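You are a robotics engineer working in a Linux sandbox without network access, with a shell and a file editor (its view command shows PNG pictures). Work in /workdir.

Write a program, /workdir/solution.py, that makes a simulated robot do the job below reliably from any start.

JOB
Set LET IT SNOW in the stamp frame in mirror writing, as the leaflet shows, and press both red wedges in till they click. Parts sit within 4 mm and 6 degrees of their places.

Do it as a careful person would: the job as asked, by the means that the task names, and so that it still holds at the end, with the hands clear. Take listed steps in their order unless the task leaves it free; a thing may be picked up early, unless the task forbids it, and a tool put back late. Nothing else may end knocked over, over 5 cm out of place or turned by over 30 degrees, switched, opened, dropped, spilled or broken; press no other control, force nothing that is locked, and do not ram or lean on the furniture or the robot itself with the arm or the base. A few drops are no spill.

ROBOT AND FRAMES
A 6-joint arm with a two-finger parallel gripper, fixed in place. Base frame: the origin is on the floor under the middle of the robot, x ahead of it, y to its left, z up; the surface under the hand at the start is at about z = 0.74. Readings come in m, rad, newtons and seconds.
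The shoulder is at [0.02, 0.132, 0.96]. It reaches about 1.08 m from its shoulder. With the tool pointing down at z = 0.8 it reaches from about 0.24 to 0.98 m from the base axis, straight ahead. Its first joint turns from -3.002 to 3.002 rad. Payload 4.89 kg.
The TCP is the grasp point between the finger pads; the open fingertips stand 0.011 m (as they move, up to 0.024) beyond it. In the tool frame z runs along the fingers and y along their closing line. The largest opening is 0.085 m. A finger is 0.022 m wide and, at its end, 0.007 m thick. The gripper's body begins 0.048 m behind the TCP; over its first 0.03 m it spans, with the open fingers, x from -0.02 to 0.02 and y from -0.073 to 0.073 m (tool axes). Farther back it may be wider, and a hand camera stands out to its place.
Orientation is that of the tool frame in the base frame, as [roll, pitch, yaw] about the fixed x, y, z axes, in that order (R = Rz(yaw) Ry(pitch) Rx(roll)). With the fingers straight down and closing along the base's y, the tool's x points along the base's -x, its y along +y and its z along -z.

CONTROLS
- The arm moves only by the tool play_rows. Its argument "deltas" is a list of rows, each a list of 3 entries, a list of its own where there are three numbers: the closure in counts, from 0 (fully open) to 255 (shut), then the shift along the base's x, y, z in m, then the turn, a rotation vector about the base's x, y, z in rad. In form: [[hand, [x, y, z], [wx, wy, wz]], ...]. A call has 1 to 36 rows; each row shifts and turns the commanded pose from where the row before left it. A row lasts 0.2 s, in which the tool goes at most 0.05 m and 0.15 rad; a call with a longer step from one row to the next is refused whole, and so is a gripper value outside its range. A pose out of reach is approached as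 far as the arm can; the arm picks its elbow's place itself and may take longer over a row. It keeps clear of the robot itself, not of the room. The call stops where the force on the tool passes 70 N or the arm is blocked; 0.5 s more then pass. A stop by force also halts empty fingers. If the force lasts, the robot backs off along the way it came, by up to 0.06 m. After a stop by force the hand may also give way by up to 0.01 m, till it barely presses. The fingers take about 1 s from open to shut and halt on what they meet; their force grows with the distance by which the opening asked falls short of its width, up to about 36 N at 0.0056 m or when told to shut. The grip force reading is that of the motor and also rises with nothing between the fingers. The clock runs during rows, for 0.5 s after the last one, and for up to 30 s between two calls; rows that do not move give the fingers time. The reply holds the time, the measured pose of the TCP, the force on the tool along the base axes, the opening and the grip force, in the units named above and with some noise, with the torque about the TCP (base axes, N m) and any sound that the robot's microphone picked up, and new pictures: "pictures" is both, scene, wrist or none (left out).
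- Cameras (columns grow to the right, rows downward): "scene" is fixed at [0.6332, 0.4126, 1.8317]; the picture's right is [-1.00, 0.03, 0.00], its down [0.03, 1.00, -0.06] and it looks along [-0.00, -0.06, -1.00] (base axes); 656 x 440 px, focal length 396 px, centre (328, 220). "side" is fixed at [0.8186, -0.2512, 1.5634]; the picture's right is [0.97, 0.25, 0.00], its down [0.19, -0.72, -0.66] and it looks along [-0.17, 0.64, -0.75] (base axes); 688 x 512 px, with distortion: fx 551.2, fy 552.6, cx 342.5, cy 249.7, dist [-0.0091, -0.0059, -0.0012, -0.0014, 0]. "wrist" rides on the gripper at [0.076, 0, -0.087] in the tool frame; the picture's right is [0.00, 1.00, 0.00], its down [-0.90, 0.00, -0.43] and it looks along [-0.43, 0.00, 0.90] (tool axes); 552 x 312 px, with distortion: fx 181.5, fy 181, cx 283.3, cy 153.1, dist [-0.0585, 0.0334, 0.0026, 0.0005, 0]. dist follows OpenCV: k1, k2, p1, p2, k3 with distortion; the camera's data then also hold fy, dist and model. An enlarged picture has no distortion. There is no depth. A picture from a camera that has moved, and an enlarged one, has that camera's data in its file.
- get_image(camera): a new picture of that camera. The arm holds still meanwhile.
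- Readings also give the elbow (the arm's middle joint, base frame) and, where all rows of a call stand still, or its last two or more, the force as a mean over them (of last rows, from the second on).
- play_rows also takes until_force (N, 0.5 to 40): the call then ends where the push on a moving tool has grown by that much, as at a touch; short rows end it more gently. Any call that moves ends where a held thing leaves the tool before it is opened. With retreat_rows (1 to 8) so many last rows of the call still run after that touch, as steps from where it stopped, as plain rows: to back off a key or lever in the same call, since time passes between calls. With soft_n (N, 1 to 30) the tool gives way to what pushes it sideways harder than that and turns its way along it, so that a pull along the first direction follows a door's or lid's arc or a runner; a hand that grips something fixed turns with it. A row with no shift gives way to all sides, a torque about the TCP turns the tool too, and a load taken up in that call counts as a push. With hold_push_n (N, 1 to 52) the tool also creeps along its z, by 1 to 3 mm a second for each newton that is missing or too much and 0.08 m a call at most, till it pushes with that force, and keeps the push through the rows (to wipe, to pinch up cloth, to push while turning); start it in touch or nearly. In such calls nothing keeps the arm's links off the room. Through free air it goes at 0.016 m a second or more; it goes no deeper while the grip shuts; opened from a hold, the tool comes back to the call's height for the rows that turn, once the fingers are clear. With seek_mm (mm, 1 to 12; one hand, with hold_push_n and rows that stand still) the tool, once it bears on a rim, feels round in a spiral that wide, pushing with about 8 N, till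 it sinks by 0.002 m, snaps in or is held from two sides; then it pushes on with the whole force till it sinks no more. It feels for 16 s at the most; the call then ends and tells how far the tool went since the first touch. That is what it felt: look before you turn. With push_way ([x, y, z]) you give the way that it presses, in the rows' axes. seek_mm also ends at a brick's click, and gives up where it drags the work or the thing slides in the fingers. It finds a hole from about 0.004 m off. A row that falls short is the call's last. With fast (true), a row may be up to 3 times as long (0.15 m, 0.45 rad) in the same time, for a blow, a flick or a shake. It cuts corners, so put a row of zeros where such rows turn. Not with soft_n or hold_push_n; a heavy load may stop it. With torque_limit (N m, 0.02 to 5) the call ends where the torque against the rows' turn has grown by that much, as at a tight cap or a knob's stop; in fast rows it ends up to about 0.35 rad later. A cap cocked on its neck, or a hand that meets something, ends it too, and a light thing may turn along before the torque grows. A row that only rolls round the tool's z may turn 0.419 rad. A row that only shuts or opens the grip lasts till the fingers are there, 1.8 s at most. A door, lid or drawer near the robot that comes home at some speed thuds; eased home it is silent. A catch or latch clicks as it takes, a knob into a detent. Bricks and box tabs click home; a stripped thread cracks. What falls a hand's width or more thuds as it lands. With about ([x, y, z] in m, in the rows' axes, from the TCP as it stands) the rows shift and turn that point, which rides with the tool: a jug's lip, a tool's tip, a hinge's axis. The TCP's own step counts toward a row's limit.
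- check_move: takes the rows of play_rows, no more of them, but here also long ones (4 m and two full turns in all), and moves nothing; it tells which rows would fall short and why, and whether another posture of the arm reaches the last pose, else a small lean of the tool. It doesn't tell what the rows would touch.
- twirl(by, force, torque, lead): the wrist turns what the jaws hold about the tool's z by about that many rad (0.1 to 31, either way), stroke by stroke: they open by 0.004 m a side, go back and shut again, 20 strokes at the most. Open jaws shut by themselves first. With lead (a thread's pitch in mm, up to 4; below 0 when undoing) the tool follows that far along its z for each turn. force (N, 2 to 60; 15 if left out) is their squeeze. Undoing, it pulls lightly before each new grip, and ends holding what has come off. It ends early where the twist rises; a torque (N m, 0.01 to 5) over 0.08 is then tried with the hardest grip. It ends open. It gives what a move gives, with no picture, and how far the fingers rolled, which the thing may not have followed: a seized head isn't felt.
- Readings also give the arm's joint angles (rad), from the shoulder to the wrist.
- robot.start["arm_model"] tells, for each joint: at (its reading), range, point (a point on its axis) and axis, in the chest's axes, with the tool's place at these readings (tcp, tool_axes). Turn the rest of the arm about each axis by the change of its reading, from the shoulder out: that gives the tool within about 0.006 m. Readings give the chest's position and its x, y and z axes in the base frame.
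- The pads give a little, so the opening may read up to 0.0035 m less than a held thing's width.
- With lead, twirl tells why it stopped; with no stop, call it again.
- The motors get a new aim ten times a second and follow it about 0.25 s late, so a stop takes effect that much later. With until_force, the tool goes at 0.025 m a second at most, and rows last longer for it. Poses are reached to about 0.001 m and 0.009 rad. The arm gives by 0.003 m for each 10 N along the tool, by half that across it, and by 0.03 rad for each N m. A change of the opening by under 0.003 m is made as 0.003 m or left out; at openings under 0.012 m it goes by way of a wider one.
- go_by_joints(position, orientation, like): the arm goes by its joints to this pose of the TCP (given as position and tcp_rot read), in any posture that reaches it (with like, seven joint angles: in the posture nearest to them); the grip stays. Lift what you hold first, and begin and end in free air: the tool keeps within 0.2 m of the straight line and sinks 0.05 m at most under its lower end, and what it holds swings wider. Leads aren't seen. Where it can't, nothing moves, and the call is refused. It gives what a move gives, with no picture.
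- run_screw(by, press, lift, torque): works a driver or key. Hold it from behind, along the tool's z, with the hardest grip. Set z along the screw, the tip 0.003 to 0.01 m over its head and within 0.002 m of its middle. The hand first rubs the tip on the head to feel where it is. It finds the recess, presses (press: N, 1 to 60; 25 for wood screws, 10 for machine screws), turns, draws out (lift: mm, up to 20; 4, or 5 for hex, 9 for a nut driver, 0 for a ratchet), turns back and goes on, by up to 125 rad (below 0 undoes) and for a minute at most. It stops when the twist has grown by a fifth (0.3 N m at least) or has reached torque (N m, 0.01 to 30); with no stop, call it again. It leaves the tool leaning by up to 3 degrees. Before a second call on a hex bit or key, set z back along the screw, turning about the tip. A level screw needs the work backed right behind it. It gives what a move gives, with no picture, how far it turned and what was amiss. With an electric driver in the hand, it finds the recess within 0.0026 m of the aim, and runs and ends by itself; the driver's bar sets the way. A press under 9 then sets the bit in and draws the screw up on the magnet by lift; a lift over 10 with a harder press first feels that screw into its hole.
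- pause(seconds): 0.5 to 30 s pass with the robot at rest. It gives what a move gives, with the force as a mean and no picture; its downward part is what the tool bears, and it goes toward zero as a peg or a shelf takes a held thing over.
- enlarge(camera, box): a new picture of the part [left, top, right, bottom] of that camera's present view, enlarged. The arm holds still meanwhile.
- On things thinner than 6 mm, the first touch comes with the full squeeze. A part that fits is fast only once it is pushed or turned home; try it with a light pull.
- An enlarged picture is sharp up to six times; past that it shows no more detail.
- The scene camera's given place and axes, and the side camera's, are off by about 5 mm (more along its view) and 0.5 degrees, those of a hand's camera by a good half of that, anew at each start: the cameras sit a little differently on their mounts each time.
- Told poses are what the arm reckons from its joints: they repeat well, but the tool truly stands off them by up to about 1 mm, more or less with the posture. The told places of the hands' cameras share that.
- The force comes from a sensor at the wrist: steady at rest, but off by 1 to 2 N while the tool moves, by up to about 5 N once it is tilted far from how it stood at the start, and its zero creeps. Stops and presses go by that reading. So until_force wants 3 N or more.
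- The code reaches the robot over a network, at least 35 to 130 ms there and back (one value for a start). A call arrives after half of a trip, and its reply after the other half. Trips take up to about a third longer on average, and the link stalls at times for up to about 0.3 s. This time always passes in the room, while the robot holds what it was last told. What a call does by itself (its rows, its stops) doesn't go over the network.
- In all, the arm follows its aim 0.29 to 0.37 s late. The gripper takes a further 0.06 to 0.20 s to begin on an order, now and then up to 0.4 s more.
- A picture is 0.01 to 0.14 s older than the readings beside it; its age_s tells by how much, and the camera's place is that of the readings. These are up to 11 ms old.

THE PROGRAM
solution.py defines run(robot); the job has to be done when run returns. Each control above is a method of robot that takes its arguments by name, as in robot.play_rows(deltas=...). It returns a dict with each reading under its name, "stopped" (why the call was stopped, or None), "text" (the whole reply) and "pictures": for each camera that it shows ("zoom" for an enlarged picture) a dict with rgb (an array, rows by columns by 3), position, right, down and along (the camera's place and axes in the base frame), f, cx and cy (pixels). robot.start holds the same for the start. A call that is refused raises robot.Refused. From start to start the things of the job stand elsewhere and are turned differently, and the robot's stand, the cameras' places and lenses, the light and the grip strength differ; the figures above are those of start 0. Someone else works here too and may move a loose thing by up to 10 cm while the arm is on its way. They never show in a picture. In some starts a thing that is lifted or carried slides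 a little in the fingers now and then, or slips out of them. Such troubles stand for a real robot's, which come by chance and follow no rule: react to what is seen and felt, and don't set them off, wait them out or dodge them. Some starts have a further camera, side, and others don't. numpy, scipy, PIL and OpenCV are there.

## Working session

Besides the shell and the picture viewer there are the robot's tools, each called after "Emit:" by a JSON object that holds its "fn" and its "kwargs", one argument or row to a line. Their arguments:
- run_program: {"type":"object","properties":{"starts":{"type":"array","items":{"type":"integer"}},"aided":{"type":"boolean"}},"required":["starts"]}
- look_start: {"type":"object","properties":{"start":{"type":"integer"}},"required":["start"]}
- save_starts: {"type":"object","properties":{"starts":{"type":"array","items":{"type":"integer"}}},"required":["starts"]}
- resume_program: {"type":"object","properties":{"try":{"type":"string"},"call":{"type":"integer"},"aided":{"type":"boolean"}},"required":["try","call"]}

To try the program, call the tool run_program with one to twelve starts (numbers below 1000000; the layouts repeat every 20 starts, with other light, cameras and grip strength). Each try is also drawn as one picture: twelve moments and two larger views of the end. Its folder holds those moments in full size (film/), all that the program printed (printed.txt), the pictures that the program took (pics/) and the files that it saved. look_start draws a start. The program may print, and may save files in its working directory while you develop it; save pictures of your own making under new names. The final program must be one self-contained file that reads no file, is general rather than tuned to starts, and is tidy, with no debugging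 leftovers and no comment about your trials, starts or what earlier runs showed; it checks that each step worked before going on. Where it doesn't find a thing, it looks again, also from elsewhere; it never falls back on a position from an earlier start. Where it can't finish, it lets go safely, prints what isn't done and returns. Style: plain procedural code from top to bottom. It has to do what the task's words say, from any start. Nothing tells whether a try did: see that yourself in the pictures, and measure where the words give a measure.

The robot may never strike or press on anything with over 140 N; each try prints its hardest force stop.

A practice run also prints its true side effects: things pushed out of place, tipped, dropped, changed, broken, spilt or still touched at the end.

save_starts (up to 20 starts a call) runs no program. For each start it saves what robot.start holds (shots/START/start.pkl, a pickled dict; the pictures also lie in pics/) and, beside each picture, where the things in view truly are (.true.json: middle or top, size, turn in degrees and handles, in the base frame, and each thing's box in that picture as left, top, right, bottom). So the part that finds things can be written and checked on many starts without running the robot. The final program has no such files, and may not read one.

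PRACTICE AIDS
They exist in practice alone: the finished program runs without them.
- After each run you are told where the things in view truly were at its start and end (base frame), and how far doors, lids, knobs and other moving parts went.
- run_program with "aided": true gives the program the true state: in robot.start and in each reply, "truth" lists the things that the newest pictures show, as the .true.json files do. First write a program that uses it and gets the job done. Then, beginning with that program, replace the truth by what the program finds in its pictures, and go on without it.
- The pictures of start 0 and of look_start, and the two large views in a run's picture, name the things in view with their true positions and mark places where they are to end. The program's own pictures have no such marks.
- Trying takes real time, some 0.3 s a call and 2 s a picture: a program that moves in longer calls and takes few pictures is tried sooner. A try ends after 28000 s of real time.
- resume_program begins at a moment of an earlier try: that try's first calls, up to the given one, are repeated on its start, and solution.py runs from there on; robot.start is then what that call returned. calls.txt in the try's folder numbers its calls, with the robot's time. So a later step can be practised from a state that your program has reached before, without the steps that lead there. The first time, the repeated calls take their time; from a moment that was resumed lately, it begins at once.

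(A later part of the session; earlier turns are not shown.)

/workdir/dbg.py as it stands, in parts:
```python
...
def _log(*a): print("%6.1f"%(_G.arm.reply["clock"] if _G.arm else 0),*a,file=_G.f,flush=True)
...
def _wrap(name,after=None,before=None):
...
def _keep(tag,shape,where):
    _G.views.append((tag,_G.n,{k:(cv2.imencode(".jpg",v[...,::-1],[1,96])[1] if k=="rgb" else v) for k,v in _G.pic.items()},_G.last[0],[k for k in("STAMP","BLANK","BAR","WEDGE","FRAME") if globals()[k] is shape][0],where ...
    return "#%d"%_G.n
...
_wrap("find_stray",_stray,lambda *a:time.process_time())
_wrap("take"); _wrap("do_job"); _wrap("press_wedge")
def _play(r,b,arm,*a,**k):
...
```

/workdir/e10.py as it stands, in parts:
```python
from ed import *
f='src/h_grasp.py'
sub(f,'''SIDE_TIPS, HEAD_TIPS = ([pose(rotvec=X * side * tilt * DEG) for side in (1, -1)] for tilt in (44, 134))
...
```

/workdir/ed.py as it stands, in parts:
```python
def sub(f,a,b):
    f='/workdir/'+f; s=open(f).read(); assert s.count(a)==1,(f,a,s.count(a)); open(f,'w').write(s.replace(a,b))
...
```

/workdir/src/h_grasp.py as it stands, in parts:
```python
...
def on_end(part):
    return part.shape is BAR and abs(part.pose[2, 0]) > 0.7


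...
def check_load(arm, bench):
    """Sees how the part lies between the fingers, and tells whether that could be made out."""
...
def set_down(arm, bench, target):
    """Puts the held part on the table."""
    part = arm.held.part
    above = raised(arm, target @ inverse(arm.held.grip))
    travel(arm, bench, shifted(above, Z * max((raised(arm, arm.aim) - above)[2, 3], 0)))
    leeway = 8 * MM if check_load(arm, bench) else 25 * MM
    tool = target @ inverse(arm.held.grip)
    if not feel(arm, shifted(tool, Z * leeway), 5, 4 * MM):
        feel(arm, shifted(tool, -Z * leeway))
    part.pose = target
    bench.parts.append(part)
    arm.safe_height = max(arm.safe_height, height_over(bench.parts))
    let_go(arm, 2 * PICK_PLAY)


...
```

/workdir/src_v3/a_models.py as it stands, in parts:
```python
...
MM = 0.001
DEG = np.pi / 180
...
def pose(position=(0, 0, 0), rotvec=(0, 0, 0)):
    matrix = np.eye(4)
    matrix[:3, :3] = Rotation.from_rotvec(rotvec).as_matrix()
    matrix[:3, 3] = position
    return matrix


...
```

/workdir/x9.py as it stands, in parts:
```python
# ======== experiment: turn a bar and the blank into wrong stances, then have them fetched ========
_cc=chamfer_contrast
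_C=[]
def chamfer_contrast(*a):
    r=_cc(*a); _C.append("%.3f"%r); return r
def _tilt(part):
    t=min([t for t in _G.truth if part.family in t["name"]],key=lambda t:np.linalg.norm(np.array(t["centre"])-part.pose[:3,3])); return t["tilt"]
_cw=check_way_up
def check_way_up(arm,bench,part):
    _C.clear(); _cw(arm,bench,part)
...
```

View /workdir/pics/a.png

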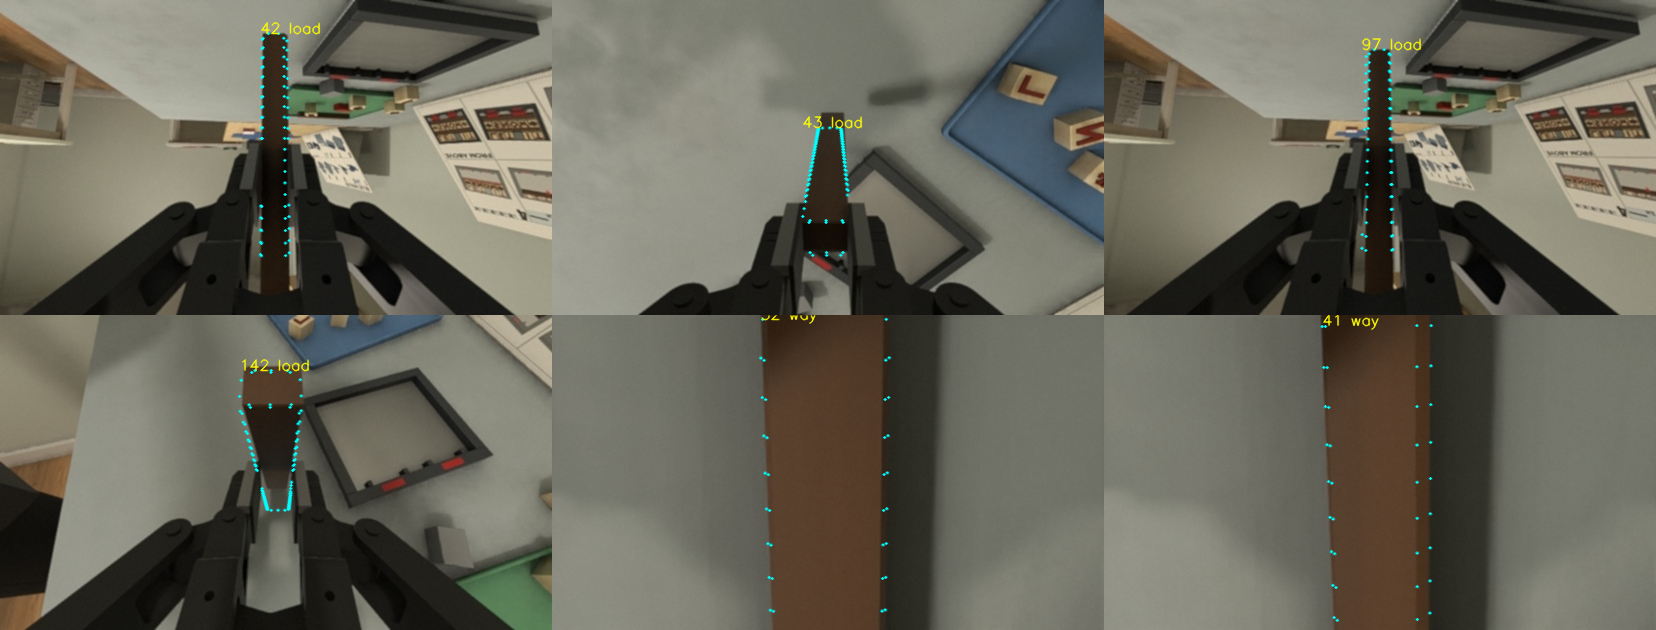

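```bash
cd /workdir && python3 - <<'EOF'
from ed import *
f='src/h_grasp.py'
sub(f,'''    leeway = 8 * MM if check_load(arm, bench) else 25 * MM
''','''    leeway = 8 * MM if not on_end(part) and check_load(arm, bench) else 25 * MM
''')
s=open('/workdir/dbg.py').read()
s=s.replace('_wrap("take");','''_cc=chamfer_contrast
_C=[]
def chamfer_contrast(*a):
    r=_cc(*a); _C.append("%.3f"%r); return r
def _way(r,b,arm,bench,part):
    _log(" WAY",part.family,_keep("way",part.shape,part.pose),"thinks %.0f"%(np.arccos(np.clip(part.pose[2,2],-1,1))/DEG),*_C); _C.clear()
_wrap("check_way_up",_way)
_wrap("take");''')
open('/workdir/dbg.py','w').write(s)
EOF
python3 build.py src/z_run.py dbg.py drop.py
```

```text
(no output)
```

Emit:
{"fn": "run_program", "kwargs": {
  "starts": [80,81,82,83,84,85,86,87],
  "aided": true
}}

```text
start 80: the program ran to its end; ended at 1145 s after 814 calls; force stops 0; side effects: none; picture: runs/045_start80/film.png
truly, at the start (base frame, m): stamp frame middle [0.642, 0.411, 0.749], turned 132.0 degrees; letter l stamp middle [0.482, 0.471, 0.759], turned -106.0 degrees; letter e stamp middle [0.843, 0.279, 0.759], turned -177.0 degrees; letter t stamp middle [0.371, 0.577, 0.759], turned 4.0 degrees; blank spacer middle [0.829, 0.205, 0.757], turned -161.0 degrees; letter i stamp middle [0.837, 0.407, 0.754], turned -48.0 degrees; letter t stamp middle [0.407, 0.611, 0.759], turned -127.0 degrees; snowflake stamp middle [0.534, 0.573, 0.759], turned -37.0 degrees; letter s stamp middle [0.871, 0.1, 0.759], turned -69.0 degrees; letter n stamp middle [0.438, 0.659, 0.759], turned -150.0 degrees; letter o stamp middle [0.823, 0.138, 0.759], turned 11.0 degrees; letter w stamp middle [0.454, 0.59, 0.759], turned -134.0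 degrees; snowflake stamp middle [0.894, 0.146, 0.759], turned -152.0 degrees; spacing bar middle [0.51, 0.722, 0.752], turned 139.0 degrees; spacing bar middle [0.948, 0.258, 0.752], turned -44.0 degrees; locking wedge middle [0.617, 0.625, 0.753], turned -51.0 degrees
truly, at the end (base frame, m): stamp frame middle [0.642, 0.411, 0.749], turned 132.0 degrees; letter l stamp middle [0.57, 0.428, 0.76], turned 132.0 degrees; letter e stamp middle [0.586, 0.41, 0.76], turned 132.0 degrees; letter t stamp middle [0.65, 0.339, 0.76], turned 132.0 degrees; blank spacer middle [0.618, 0.375, 0.758], turned 132.0 degrees; letter i stamp middle [0.634, 0.357, 0.76], turned -48.0 degrees; letter t stamp middle [0.602, 0.393, 0.76], turned 132.0 degrees; snowflake stamp middle [0.606, 0.46, 0.76], turned -48.0 degrees; letter s stamp middle [0.622, 0.442, 0.76], turned -48.0 degrees; letter n stamp middle [0.638, 0.425, 0.76], turned 132.0 degrees; letter o stamp middle [0.654, 0.407, 0.76], turned 132.0 degrees; letter w stamp middle [0.67, 0.389, 0.76], turned 132.0 degrees; snowflake stamp middle [0.686, 0.37, 0.76], turned 132.0 degrees; spacing bar middle [0.665, 0.43, 0.754], turned 132.0 degrees; spacing bar middle [0.629, 0.399, 0.754], turned -48.0 degrees; locking wedge middle [0.702, 0.416, 0.758], turned 132.0 degrees
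Setback: let fall.
Setback: the T did not come to lie between the fingers.
Setback: let fall.
Setback: let fall.
LET IT SNOW is set and both wedges have clicked.

start 81: the program ran to its end; ended at 1240 s after 815 calls; force stops 0; side effects: none; picture: runs/045_start81/film.png
truly, at the start (base frame, m): stamp frame middle [0.612, -0.171, 0.749], turned -62.0 degrees; letter l stamp middle [0.547, 0.061, 0.759], turned 11.0 degrees; letter e stamp middle [0.526, -0.384, 0.759], turned 175.0 degrees; letter t stamp middle [0.632, 0.178, 0.759], turned 84.0 degrees; blank spacer middle [0.639, -0.33, 0.757], turned -131.0 degrees; letter i stamp middle [0.559, -0.524, 0.759], turned -101.0 degrees; letter t stamp middle [0.578, 0.173, 0.759], turned 144.0 degrees; snowflake stamp middle [0.504, 0.086, 0.759], turned 89.0 degrees; letter s stamp middle [0.538, -0.48, 0.759], turned -102.0 degrees; letter n stamp middle [0.523, 0.162, 0.759], turned -106.0 degrees; letter o stamp middle [0.581, -0.369, 0.759], turned 62.0 degrees; letter w stamp middle [0.653, 0.129, 0.759], turned 76.0 degrees; snowflake stamp middle [0.52, -0.326, 0.759], turned -88.0 degrees; spacing bar middle [0.698, 0.125, 0.752], turned -92.0 degrees; spacing bar middle [0.699, -0.453, 0.752], turned -90.0 degrees; locking wedge middle [0.565, 0.111, 0.753], turned -36.0 degrees
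truly, at the end (base frame, m): stamp frame middle [0.612, -0.171, 0.749], turned -62.0 degrees; letter l stamp middle [0.677, -0.205, 0.76], turned -62.0 degrees; letter e stamp middle [0.666, -0.184, 0.76], turned -62.0 degrees; letter t stamp middle [0.621, -0.099, 0.76], turned -62.0 degrees; blank spacer middle [0.644, -0.142, 0.758], turned -62.0 degrees; letter i stamp middle [0.632, -0.12, 0.76], turned -62.0 degrees; letter t stamp middle [0.655, -0.163, 0.76], turned -62.0 degrees; snowflake stamp middle [0.578, -0.121, 0.76], turned 118.0 degrees; letter s stamp middle [0.624, -0.207, 0.76], turned -62.0 degrees; letter n stamp middle [0.613, -0.185, 0.76], turned 118.0 degrees; letter o stamp middle [0.601, -0.164, 0.76], turned 118.0 degrees; letter w stamp middle [0.59, -0.143, 0.76], turned -62.0 degrees; snowflake stamp middle [0.635, -0.228, 0.76], turned -62.0 degrees; spacing bar middle [0.628, -0.163, 0.754], turned 118.0 degrees; spacing bar middle [0.585, -0.185, 0.754], turned -62.0 degrees; locking wedge middle [0.552, -0.162, 0.758], turned 118.0 degrees
Setback: let fall.
Setback: let fall.
Setback: let fall.
Setback: let fall.
Setback: let fall.
LET IT SNOW is set and both wedges have clicked.

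start 82: the program ran to its end; ended at 1257 s after 753 calls; force stops 0; side effects: none; picture: runs/045_start82/film.png
truly, at the start (base frame, m): stamp frame middle [0.561, 0.477, 0.749], turned -64.0 degrees; letter l stamp middle [0.399, 0.67, 0.759], turned -42.0 degrees; letter e stamp middle [0.85, 0.293, 0.759], turned 131.0 degrees; letter t stamp middle [0.301, 0.714, 0.759], turned 95.0 degrees; blank spacer middle [0.733, 0.246, 0.757], turned -117.0 degrees; letter i stamp middle [0.777, 0.335, 0.759], turned -90.0 degrees; letter t stamp middle [0.349, 0.693, 0.759], turned 120.0 degrees; snowflake stamp middle [0.386, 0.739, 0.759], turned -132.0 degrees; letter s stamp middle [0.84, 0.217, 0.759], turned -89.0 degrees; letter n stamp middle [0.451, 0.653, 0.759], turned -133.0 degrees; letter o stamp middle [0.801, 0.383, 0.759], turned 23.0 degrees; letter w stamp middle [0.43, 0.704, 0.759], turned -118.0 degrees; snowflake stamp middle [0.721, 0.312, 0.759], turned -59.0 degrees; spacing bar middle [0.485, 0.795, 0.752], turned -42.0 degrees; spacing bar middle [0.874, 0.383, 0.752], turned -39.0 degrees; locking wedge middle [0.352, 0.775, 0.753], turned 49.0 degrees
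truly, at the end (base frame, m): stamp frame middle [0.561, 0.477, 0.749], turned -64.0 degrees; letter l stamp middle [0.626, 0.44, 0.76], turned -64.0 degrees; letter e stamp middle [0.615, 0.461, 0.76], turned -64.0 degrees; letter t stamp middle [0.573, 0.549, 0.76], turned -64.0 degrees; blank spacer middle [0.594, 0.505, 0.758], turned -64.0 degrees; letter i stamp middle [0.584, 0.526, 0.76], turned -64.0 degrees; letter t stamp middle [0.605, 0.483, 0.76], turned -64.0 degrees; snowflake stamp middle [0.53, 0.528, 0.76], turned -64.0 degrees; letter s stamp middle [0.572, 0.44, 0.76], turned 116.0 degrees; letter n stamp middle [0.562, 0.462, 0.76], turned -64.0 degrees; letter o stamp middle [0.551, 0.484, 0.76], turned 116.0 degrees; letter w stamp middle [0.54, 0.506, 0.76], turned -64.0 degrees; snowflake stamp middle [0.583, 0.419, 0.76], turned -64.0 degrees; spacing bar middle [0.577, 0.484, 0.754], turned -64.0 degrees; spacing bar middle [0.534, 0.463, 0.754], turned 116.0 degrees; locking wedge middle [0.502, 0.488, 0.758], turned -64.0 degrees
Setback: let fall.
Setback: let fall.
Setback: let fall.
Setback: let fall.
Setback: let fall.
LET IT SNOW is set and both wedges have clicked.

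start 83: the program ran to its end; ended at 1107 s after 758 calls; force stops 0; side effects: none; picture: runs/045_start83/film.png
truly, at the start (base frame, m): stamp frame middle [0.623, 0.393, 0.749], turned 133.0 degrees; letter l stamp middle [0.393, 0.494, 0.759], turned 46.0 degrees; letter e stamp middle [0.842, 0.148, 0.759], turned -34.0 degrees; letter t stamp middle [0.309, 0.581, 0.759], turned 45.0 degrees; blank spacer middle [0.697, 0.14, 0.757], turned 138.0 degrees; letter i stamp middle [0.806, 0.113, 0.759], turned -131.0 degrees; letter t stamp middle [0.29, 0.487, 0.759], turned 125.0 degrees; snowflake stamp middle [0.43, 0.464, 0.759], turned -131.0 degrees; letter s stamp middle [0.788, 0.045, 0.759], turned 96.0 degrees; letter n stamp middle [0.351, 0.424, 0.759], turned -130.0 degrees; letter o stamp middle [0.7, 0.215, 0.759], turned 89.0 degrees; letter w stamp middle [0.368, 0.537, 0.759], turned -128.0 degrees; snowflake stamp middle [0.771, 0.218, 0.759], turned 128.0 degrees; spacing bar middle [0.432, 0.586, 0.752], turned -49.0 degrees; spacing bar middle [0.843, 0.233, 0.752], turned -37.0 degrees; locking wedge middle [0.475, 0.482, 0.753], turned 76.0 degrees
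truly, at the end (base frame, m): stamp frame middle [0.623, 0.393, 0.749], turned 133.0 degrees; letter l stamp middle [0.551, 0.41, 0.76], turned 133.0 degrees; letter e stamp middle [0.567, 0.392, 0.76], turned 133.0 degrees; letter t stamp middle [0.633, 0.321, 0.76], turned 133.0 degrees; blank spacer middle [0.6, 0.357, 0.758], turned 133.0 degrees; letter i stamp middle [0.616, 0.339, 0.76], turned 133.0 degrees; letter t stamp middle [0.584, 0.375, 0.76], turned 133.0 degrees; snowflake stamp middle [0.586, 0.442, 0.76], turned 133.0 degrees; letter s stamp middle [0.603, 0.425, 0.76], turned 133.0 degrees; letter n stamp middle [0.619, 0.407, 0.76], turned 133.0 degrees; letter o stamp middle [0.635, 0.39, 0.76], turned -47.0 degrees; letter w stamp middle [0.651, 0.372, 0.76], turned 133.0 degrees; snowflake stamp middle [0.669, 0.353, 0.76], turned 133.0 degrees; spacing bar middle [0.645, 0.414, 0.754], turned 133.0 degrees; spacing bar middle [0.61, 0.381, 0.754], turned -47.0 degrees; locking wedge middle [0.635, 0.453, 0.758], turned -47.0 degrees
Setback: let fall.
Setback: let fall.
Setback: let fall.
Setback: the bar did not come to lie between the fingers.
Setback: let fall.
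Setback: let fall.
LET IT SNOW is set and both wedges have clicked.

start 84: the program ran to its end; ended at 982 s after 745 calls; force stops 0; side effects: none; picture: runs/045_start84/film.png
truly, at the start (base frame, m): stamp frame middle [0.641, 0.465, 0.749], turned -100.0 degrees; letter l stamp middle [0.388, 0.678, 0.759], turned 102.0 degrees; letter e stamp middle [0.831, 0.15, 0.759], turned -154.0 degrees; letter t stamp middle [0.487, 0.599, 0.759], turned -125.0 degrees; blank spacer middle [0.752, 0.198, 0.757], turned 137.0 degrees; letter i stamp middle [0.788, 0.256, 0.759], turned -38.0 degrees; letter t stamp middle [0.42, 0.719, 0.759], turned -3.0 degrees; snowflake stamp middle [0.496, 0.657, 0.759], turned 71.0 degrees; letter s stamp middle [0.731, 0.29, 0.759], turned -109.0 degrees; letter n stamp middle [0.332, 0.64, 0.759], turned 154.0 degrees; letter o stamp middle [0.782, 0.325, 0.759], turned -45.0 degrees; letter w stamp middle [0.449, 0.673, 0.759], turned 134.0 degrees; snowflake stamp middle [0.689, 0.249, 0.759], turned -177.0 degrees; spacing bar middle [0.48, 0.737, 0.752], turned -43.0 degrees; spacing bar middle [0.895, 0.301, 0.752], turned -48.0 degrees; locking wedge middle [0.555, 0.657, 0.757], turned 47.0 degrees
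truly, at the end (base frame, m): stamp frame middle [0.642, 0.465, 0.749], turned -100.0 degrees; letter l stamp middle [0.673, 0.398, 0.76], turned -100.0 degrees; letter e stamp middle [0.677, 0.421, 0.76], turned -100.0 degrees; letter t stamp middle [0.681, 0.445, 0.76], turned -100.0 degrees; blank spacer middle [0.685, 0.469, 0.758], turned -100.0 degrees; letter i stamp middle [0.689, 0.492, 0.76], turned 80.0 degrees; letter t stamp middle [0.693, 0.518, 0.76], turned -100.0 degrees; snowflake stamp middle [0.646, 0.526, 0.76], turned 80.0 degrees; letter s stamp middle [0.629, 0.429, 0.76], turned -100.0 degrees; letter n stamp middle [0.633, 0.453, 0.76], turned -100.0 degrees; letter o stamp middle [0.637, 0.477, 0.76], turned 80.0 degrees; letter w stamp middle [0.641, 0.5, 0.76], turned -100.0 degrees; snowflake stamp middle [0.625, 0.406, 0.76], turned -100.0 degrees; spacing bar middle [0.613, 0.469, 0.755], turned -100.0 degrees; spacing bar middle [0.659, 0.461, 0.754], turned 80.0 degrees; locking wedge middle [0.587, 0.438, 0.758], turned 81.0 degrees
Setback: let fall.
Setback: let fall.
Setback: let fall.
Setback: let fall.
Setback: let fall.
LET IT SNOW is set and both wedges have clicked.

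start 85: the program ran to its end; ended at 930 s after 670 calls; force stops 0; side effects: none; picture: runs/045_start85/film.png
truly, at the start (base frame, m): stamp frame middle [0.668, 0.375, 0.749], turned -46.0 degrees; letter l stamp middle [0.384, 0.469, 0.759], turned 41.0 degrees; letter e stamp middle [0.865, 0.151, 0.759], turned 114.0 degrees; letter t stamp middle [0.426, 0.549, 0.759], turned 51.0 degrees; blank spacer middle [0.798, 0.218, 0.757], turned 137.0 degrees; letter i stamp middle [0.787, 0.173, 0.759], turned 47.0 degrees; letter t stamp middle [0.381, 0.537, 0.759], turned -49.0 degrees; snowflake stamp middle [0.439, 0.425, 0.759], turned -73.0 degrees; letter s stamp middle [0.859, 0.071, 0.759], turned -49.0 degrees; letter n stamp middle [0.489, 0.47, 0.759], turned -70.0 degrees; letter o stamp middle [0.829, 0.041, 0.759], turned -116.0 degrees; letter w stamp middle [0.473, 0.568, 0.759], turned 69.0 degrees; snowflake stamp middle [0.765, 0.1, 0.759], turned -46.0 degrees; spacing bar middle [0.523, 0.607, 0.752], turned -45.0 degrees; spacing bar middle [0.937, 0.203, 0.752], turned -44.0 degrees; locking wedge middle [0.595, 0.524, 0.757], turned 45.0 degrees
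truly, at the end (base frame, m): stamp frame middle [0.668, 0.375, 0.749], turned -46.0 degrees; letter l stamp middle [0.74, 0.36, 0.76], turned -46.0 degrees; letter e stamp middle [0.724, 0.377, 0.76], turned -46.0 degrees; letter t stamp middle [0.656, 0.447, 0.76], turned -46.0 degrees; blank spacer middle [0.69, 0.412, 0.758], turned 134.0 degrees; letter i stamp middle [0.673, 0.429, 0.76], turned -46.0 degrees; letter t stamp middle [0.707, 0.394, 0.76], turned -46.0 degrees; snowflake stamp middle [0.706, 0.327, 0.76], turned -46.0 degrees; letter s stamp middle [0.689, 0.344, 0.76], turned -46.0 degrees; letter n stamp middle [0.673, 0.361, 0.76], turned 134.0 degrees; letter o stamp middle [0.656, 0.378, 0.76], turned 134.0 degrees; letter w stamp middle [0.639, 0.395, 0.76], turned -46.0 degrees; snowflake stamp middle [0.621, 0.413, 0.76], turned -46.0 degrees; spacing bar middle [0.68, 0.388, 0.754], turned -46.0 degrees; spacing bar middle [0.646, 0.354, 0.754], turned -46.0 degrees; locking wedge middle [0.608, 0.366, 0.758], turned -46.0 degrees
Setback: let fall.
Setback: let fall.
Setback: let fall.
LET IT SNOW is set and both wedges have clicked.

start 86: the program ran to its end; ended at 1217 s after 837 calls; force stops 0; side effects: none; picture: runs/045_start86/film.png
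truly, at the start (base frame, m): stamp frame middle [0.638, 0.502, 0.749], turned -49.0 degrees; letter l stamp middle [0.523, 0.586, 0.754], turned 166.0 degrees; letter e stamp middle [0.843, 0.232, 0.759], turned 169.0 degrees; letter t stamp middle [0.375, 0.643, 0.759], turned 131.0 degrees; blank spacer middle [0.705, 0.251, 0.757], turned 58.0 degrees; letter i stamp middle [0.744, 0.318, 0.759], turned -54.0 degrees; letter t stamp middle [0.31, 0.678, 0.759], turned -48.0 degrees; snowflake stamp middle [0.445, 0.612, 0.759], turned -123.0 degrees; letter s stamp middle [0.784, 0.221, 0.759], turned -46.0 degrees; letter n stamp middle [0.368, 0.566, 0.759], turned -23.0 degrees; letter o stamp middle [0.736, 0.368, 0.759], turned -41.0 degrees; letter w stamp middle [0.371, 0.743, 0.759], turned 72.0 degrees; snowflake stamp middle [0.689, 0.338, 0.759], turned 161.0 degrees; spacing bar middle [0.453, 0.748, 0.752], turned -45.0 degrees; spacing bar middle [0.85, 0.351, 0.752], turned -45.0 degrees; locking wedge middle [0.55, 0.681, 0.753], turned 97.0 degrees
truly, at the end (base frame, m): stamp frame middle [0.598, 0.456, 0.749], turned -50.0 degrees; letter l stamp middle [0.67, 0.436, 0.76], turned -50.0 degrees; letter e stamp middle [0.654, 0.454, 0.76], turned -50.0 degrees; letter t stamp middle [0.639, 0.473, 0.76], turned -50.0 degrees; blank spacer middle [0.623, 0.491, 0.758], turned -50.0 degrees; letter i stamp middle [0.608, 0.509, 0.76], turned 130.0 degrees; letter t stamp middle [0.592, 0.529, 0.76], turned -50.0 degrees; snowflake stamp middle [0.555, 0.498, 0.76], turned 130.0 degrees; letter s stamp middle [0.618, 0.423, 0.76], turned -50.0 degrees; letter n stamp middle [0.602, 0.442, 0.76], turned -50.0 degrees; letter o stamp middle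 [0.587, 0.46, 0.76], turned 130.0 degrees; letter w stamp middle [0.571, 0.479, 0.76], turned -50.0 degrees; snowflake stamp middle [0.633, 0.405, 0.76], turned 130.0 degrees; spacing bar middle [0.612, 0.468, 0.754], turned 130.0 degrees; spacing bar middle [0.575, 0.436, 0.754], turned -50.0 degrees; locking wedge middle [0.538, 0.452, 0.758], turned -50.0 degrees
Setback: the frame was not seen clearly.
Setback: let fall.
Setback: let fall.
Setback: let fall.
Setback: let fall.
Setback: the I slipped out of the fingers.
Setback: let fall.
LET IT SNOW is set and both wedges have clicked.

start 87: the program ran to its end; ended at 1236 s after 806 calls; force stops 0; side effects: none; picture: runs/045_start87/film.png
truly, at the start (base frame, m): stamp frame middle [0.663, 0.349, 0.749], turned -45.0 degrees; letter l stamp middle [0.391, 0.466, 0.759], turned -7.0 degrees; letter e stamp middle [0.75, 0.17, 0.759], turned -178.0 degrees; letter t stamp middle [0.431, 0.549, 0.759], turned -73.0 degrees; blank spacer middle [0.815, 0.164, 0.757], turned 129.0 degrees; letter i stamp middle [0.903, 0.192, 0.759], turned 103.0 degrees; letter t stamp middle [0.37, 0.55, 0.759], turned 34.0 degrees; snowflake stamp middle [0.513, 0.492, 0.759], turned -143.0 degrees; letter s stamp middle [0.813, 0.08, 0.759], turned 137.0 degrees; letter n stamp middle [0.557, 0.469, 0.759], turned 98.0 degrees; letter o stamp middle [0.736, 0.257, 0.754], turned 140.0 degrees; letter w stamp middle [0.645, 0.498, 0.754], turned 80.0 degrees; snowflake stamp middle [0.855, 0.028, 0.759], turned 61.0 degrees; spacing bar middle [0.479, 0.616, 0.752], turned -39.0 degrees; spacing bar middle [0.931, 0.23, 0.752], turned 144.0 degrees; locking wedge middle [0.592, 0.557, 0.753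], turned 35.0 degrees
truly, at the end (base frame, m): stamp frame middle [0.663, 0.349, 0.749], turned -45.0 degrees; letter l stamp middle [0.736, 0.335, 0.76], turned -45.0 degrees; letter e stamp middle [0.719, 0.352, 0.76], turned -45.0 degrees; letter t stamp middle [0.701, 0.37, 0.76], turned -45.0 degrees; blank spacer middle [0.684, 0.387, 0.758], turned 135.0 degrees; letter i stamp middle [0.667, 0.404, 0.76], turned 135.0 degrees; letter t stamp middle [0.65, 0.421, 0.76], turned -45.0 degrees; snowflake stamp middle [0.702, 0.301, 0.76], turned -45.0 degrees; letter s stamp middle [0.685, 0.318, 0.76], turned 135.0 degrees; letter n stamp middle [0.668, 0.335, 0.76], turned -45.0 degrees; letter o stamp middle [0.651, 0.352, 0.76], turned 135.0 degrees; letter w stamp middle [0.634, 0.369, 0.76], turned -45.0 degrees; snowflake stamp middle [0.616, 0.387, 0.76], turned -45.0 degrees; spacing bar middle [0.675, 0.362, 0.754], turned -45.0 degrees; spacing bar middle [0.641, 0.328, 0.754], turned 135.0 degrees; locking wedge middle [0.603, 0.34, 0.758], turned 135.0 degrees
Setback: let fall.
Setback: let fall.
Setback: the blank is not where it was seen.
Setback: let fall.
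Setback: let fall.
Setback: let fall.
LET IT SNOW is set and both wedges have clicked.
```

```bash
cd /workdir && ls && ls src && wc -l src/*.py && cat build.py && ls runs | tail -12 && tail -60 runs/045_start84/trace.txt
```

```text
build.py
data
dbg.py
dev.py
drop.py
e1.py
e10.py
e2.py
e3.py
e4.py
e5.py
e6.py
e7.py
e8.py
e9.py
ed.py
explib.py
mont.py
mount1.pkl
o1.txt
o2.txt
pics
pre6.py
runs
shots
show.py
solution.py
src
src_v1
src_v2
src_v3
start0
t1.py
t10.py
t11.py
t12.py
t13.py
t14.py
t15.py
t16.py
t17.py
t18.py
t2.py
t3.py
t4.py
t5.py
t6.py
t7.py
t8.py
t9.py
trace.txt
v1.py
v2.py
v3.py
v4.py
v5.py
x1.py
x2.py
x3.py
x4.py
x5.py
x6.py
x7.py
x8.py
x9.py
a_models.py
b_fit.py
c_find.py
d_stray.py
e_arm.py
f_look.py
g_bench.py
h_grasp.py
i_set.py
z_run.py
  200 src/a_models.py
  171 src/b_fit.py
  209 src/c_find.py
   74 src/d_stray.py
  144 src/e_arm.py
   48 src/f_look.py
  272 src/g_bench.py
  245 src/h_grasp.py
  136 src/i_set.py
   82 src/z_run.py
 1581 total
import glob,sys
files=sorted(glob.glob('/workdir/src/[a-y]_*.py'))
if len(sys.argv)>1 and sys.argv[1]=='final': files+=['/workdir/src/z_run.py']
else: files+=sys.argv[1:]
open('/workdir/solution.py','w').write(''.join(open(f).read() for f in files))
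044_start14
044_start23
044_start31
044_start8
045_start80
045_start81
045_start82
045_start83
045_start84
045_start85
045_start86
045_start87
 789.4  load #265 0.99 d [-0.   0.   0.2] [ 0.  -0.4 -0. ] vs snowflake stamp d=[ 0.6 -0.4 -1.6] yaw 0.3
 794.5   feel False short [ 0.2 -0.1 -1. ] F [ 0.2 -0.7  0.6] held [-60.3 -7.5 14.5 | -0.1 0.2 0.1]
 796.4   feel True short [ 0.3  3.4 -0.6] F [-0.1 -2.5  0.8] held [-60.4 -6.0 14.4 | -0.1 0.2 0.0]
 801.6  seat snowflake #266 1.00/1.00 True snowflake [-0.3 -0.1 0.0 | 0.0 0.0 0.1] vs snowflake stamp d=[-0.2 -0.8 -1.4] yaw 0.4
 801.6 == fill bar [0.0 -30.0 7.5 | 0.0 0.0 0.0]
 801.6  plan 0.7s grip [-0.0 -0.0 27.1 | -180.0 0.0 -180.0] cost 1.6 w 18 room 10.3 wrist -1.5 seat
 804.9  inspect #267 bar 0.96 [480.7 736.8 752.4 | 0.0 0.0 137.1] moved [-0.4 -0.7  0. ] vs spacing bar d=[ 0.7 -0.2  0.4] yaw 0.1
 804.9  plan 0.8s grip [-0.0 0.0 27.1 | 180.0 0.0 180.0] cost 1.6 w 18 room 10.3 wrist -1.5 seat
 811.9   feel False short [ 0.3 -0.2  0.4] F [ 0.4 -0.4  0.9] tips [-241.4 -204.3    8.8]
 813.6  picked w 17.9 [-0.4, 0.4, 2.1]
 817.6 DROP bar [-90.0 -101.8 49.1 | 0.3 0.3 -157.8]
 817.6 !! fill Setback let fall #267
 831.5 sight [641.5 465.0 746.1 | 0.0 0.0 -99.6] [125.7 129.3 129.6] vs stamp frame d=[-0.5  0.  -2.9] yaw 0.4
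 831.5  frame #285 0.90 d [0.3 -0.1 0.0 | 0.0 0.0 -0.0]
 835.2 survey bar:0.94 wed:0.99 wed:0.95 trays 2 leaflet 1 stage [477.3 333.6 740.1]
 848.5  frame #302 0.90 d [0.2 0.0 0.0 | 0.0 0.0 -0.1]
 848.5 review L#303:0.99 E#304:1.00 T#305:0.99 bl#306:0.98 I#307:0.99 T#308:0.98 ba#309:0.96 sn#310:0.86 S#311:0.43 N#312:0.40 O#313:0.81 W#314:0.85 sn#315:0.92  []
 848.5 == fill bar [0.0 -30.0 7.5 | 0.0 0.0 0.0]
 848.5  plan 0.7s grip [0.0 0.0 27.1 | -180.0 0.0 -180.0] cost 1.6 w 18 room 3.1 wrist -1.4 seat
 854.8  inspect #316 bar 0.96 [520.1 575.4 752.4 | 0.0 0.0 120.1] moved [-1.7 -1.4  0. ] vs spacing bar d=[ 0.1 -0.6 -6.6] yaw 0.1
 856.0  WAY bar #317 thinks 0 0.028 0.009
 856.0  plan 0.6s grip [0.0 0.0 27.1 | 180.0 0.0 180.0] cost 1.6 w 18 room 3.1 wrist -1.4 seat
 863.9   feel False short [-0.2 -0.   0.7] F [ 0.1 -0.1  1.3] tips [ -88.4 -138.3    8.5]
 865.6  picked w 17.9 [-0.4, 0.1, 1.5]
 869.2  frame #318 0.86 d [0.0 -0.1 0.0 | 0.0 0.0 0.3]
 869.2  load #319 0.90 d [ 0.2  0.2 -3.8] [ 0.   4.3 -0. ] vs spacing bar d=[-0.2 -0.7 -3. ] yaw 0.1
 873.9   feel True short [ 0.1  1.2 -1.5] F [ 0.1 -1.2  0.3] held [-0.2 -41.8 18.5 | 0.2 -0.1 179.8]
 885.5   feel True short [-0.4 -0.5 -2.8] F [-0.6 -0.2  1.2] tips [  0.4 -58.9  11.8]
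 889.0   feel False short [ 0.8  0.5 -0. ] F [ 0.7 -1.4  0.6] tips [ -0.4 -41.9  12.9]
 893.9  seat bar #320 0.72/0.72 True bar [0.3 -1.0 0.0 | 0.0 0.0 -0.0] vs spacing bar d=[-2.5  0.4 -1.4] yaw 0.4
 893.9 == fill wedge [36.0 -48.0 12.0 | 0.0 0.0 0.0]
 893.9  plan 0.3s grip [0.0 -0.0 29.1 | -180.0 0.0 -180.0] cost 1.1 w 16 room 14.8 wrist -0.1 seat
 897.0  inspect #321 wedge 0.88 [555.1 657.0 756.9 | 0.0 0.0 46.9] moved [0.6 0.7 0. ] vs locking wedge d=[ 0.1  0.  -0.1] yaw -0.1
 897.0  plan 0.3s grip [0.0 -0.0 29.1 | 180.0 0.0 180.0] cost 1.1 w 16 room 14.7 wrist -0.1 seat
 904.3   feel False short [-0.   0.  -0.3] F [ 0.1 -0.7  1. ] tips [-175.5 -116.9   16. ]
 906.1  picked w 15.6 [-0.7, 0.3, 1.1]
 909.6  frame #322 0.80 d [0.0 -0.2 0.0 | 0.0 0.0 0.1]
 909.6  load #323 0.92 d [-0.1  0.   0.7] [-0. -0.  0.] vs locking wedge d=[-0.2 -0.3 -0.7] yaw 0.4
 914.7   feel False short [ 0.3 -0.1 -0.3] F [-0.9 -1.4  0.9] held [35.8 -48.0 13.8 | 0.2 0.2 -179.6]
 920.4  seat wedge #324 0.94/0.94 True wedge [-0.9 0.1 0.0 | 0.0 0.0 0.3] vs locking wedge d=[-0.1  0.8 -0.9] yaw -0.2
 920.4 == fill wedge [-36.0 -48.0 12.0 | 0.0 0.0 0.0]
 920.4  plan 0.3s grip [-0.0 0.0 29.1 | 180.0 0.0 180.0] cost 1.1 w 16 room 14.9 wrist -0.4 seat
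 922.8  inspect #325 wedge 0.91 [816.8 377.0 756.9 | 0.0 0.0 41.5] moved [0.8 1.3 0. ] vs letter l stamp d=[143.8 -21.   -3.1] yaw -38.5
 922.8  plan 0.3s grip [0.0 0.0 29.1 | 180.0 0.0 180.0] cost 1.1 w 16 room 14.7 wrist -0.4 seat
 929.1   feel False short [0.6 0.2 0.2] F [ 0.7 -1.   0.3] tips [ 56.7 187.6  15.5]
 930.8  picked w 15.6 [-0.8, -0.1, 0.8]
 934.6  frame #326 0.90 d [-0.1 0.5 0.0 | 0.0 0.0 -0.1]
 934.6  load #327 0.91 d [0.  0.  0.3] [-0.   0.2  0. ] vs letter w stamp d=[-41.8   8.1  39.5] yaw 0.4
 939.7   feel False short [0.3 0.1 0. ] F [-1.3 -1.3  1.3] held [-36.2 -48.1 13.5 | 0.1 0.3 180.0]
 945.4  seat wedge #328 0.93/0.93 True wedge [-0.4 -0.2 0.0 | 0.0 0.0 -0.0] vs spacing bar d=[-13.   39.5   3.1] yaw 0.3
 947.9  frame #329 0.93 d [-0.3 -0.3 0.0 | 0.0 0.0 -0.2]
 947.9 review L#330:1.00 E#331:1.00 T#332:1.00 bl#333:1.00 I#334:1.00 T#335:1.00 ba#336:0.94 sn#337:0.99 S#338:1.00 N#339:1.00 O#340:1.00 W#341:0.94 sn#342:0.95 ba#343:0.72 we#344:0.88 we#345:0.95  []
 955.2  frame #346 0.87 d [0.3 -0.1 0.0 | 0.0 0.0 0.3]
 961.0   play False {'heard': 'snap'} stopped in row 20: the force on the tool changed by as much as was asked; the commanded pose now lies on the row's line, as far along as the tool got [0.5881, 0.4366, 0.794]
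 961.0   feel True short [ -0.4  -0.5 -14.7] F [-0.1 -0.6  1.6] tips [ 36.5 -47.6  23.7]
 963.6  frame #347 0.90 d [0.5 0.5 0.0 | 0.0 0.0 -0.2]
 969.3   play False {'heard': 'snap'} stopped in row 20: the force on the tool changed by as much as was asked; the commanded pose now lies on the row's line, as far along as the tool got [0.6004, 0.5079, 0.7943]
 969.3   feel True short [  0.1  -0.2 -15. ] F [ 0.1 -0.5  1.3] tips [-36.2 -47.9  24. ]
 975.7  frame #348 0.94 d [-0.7 -0.4 0.0 | 0.0 0.0 0.0]
 975.7 review L#349:1.00 E#350:1.00 T#351:1.00 bl#352:0.99 I#353:1.00 T#354:1.00 ba#355:0.97 sn#356:0.99 S#357:1.00 N#358:1.00 O#359:1.00 W#360:0.94 sn#361:1.00 ba#362:0.71 we#363:0.98 we#364:0.98  []
```

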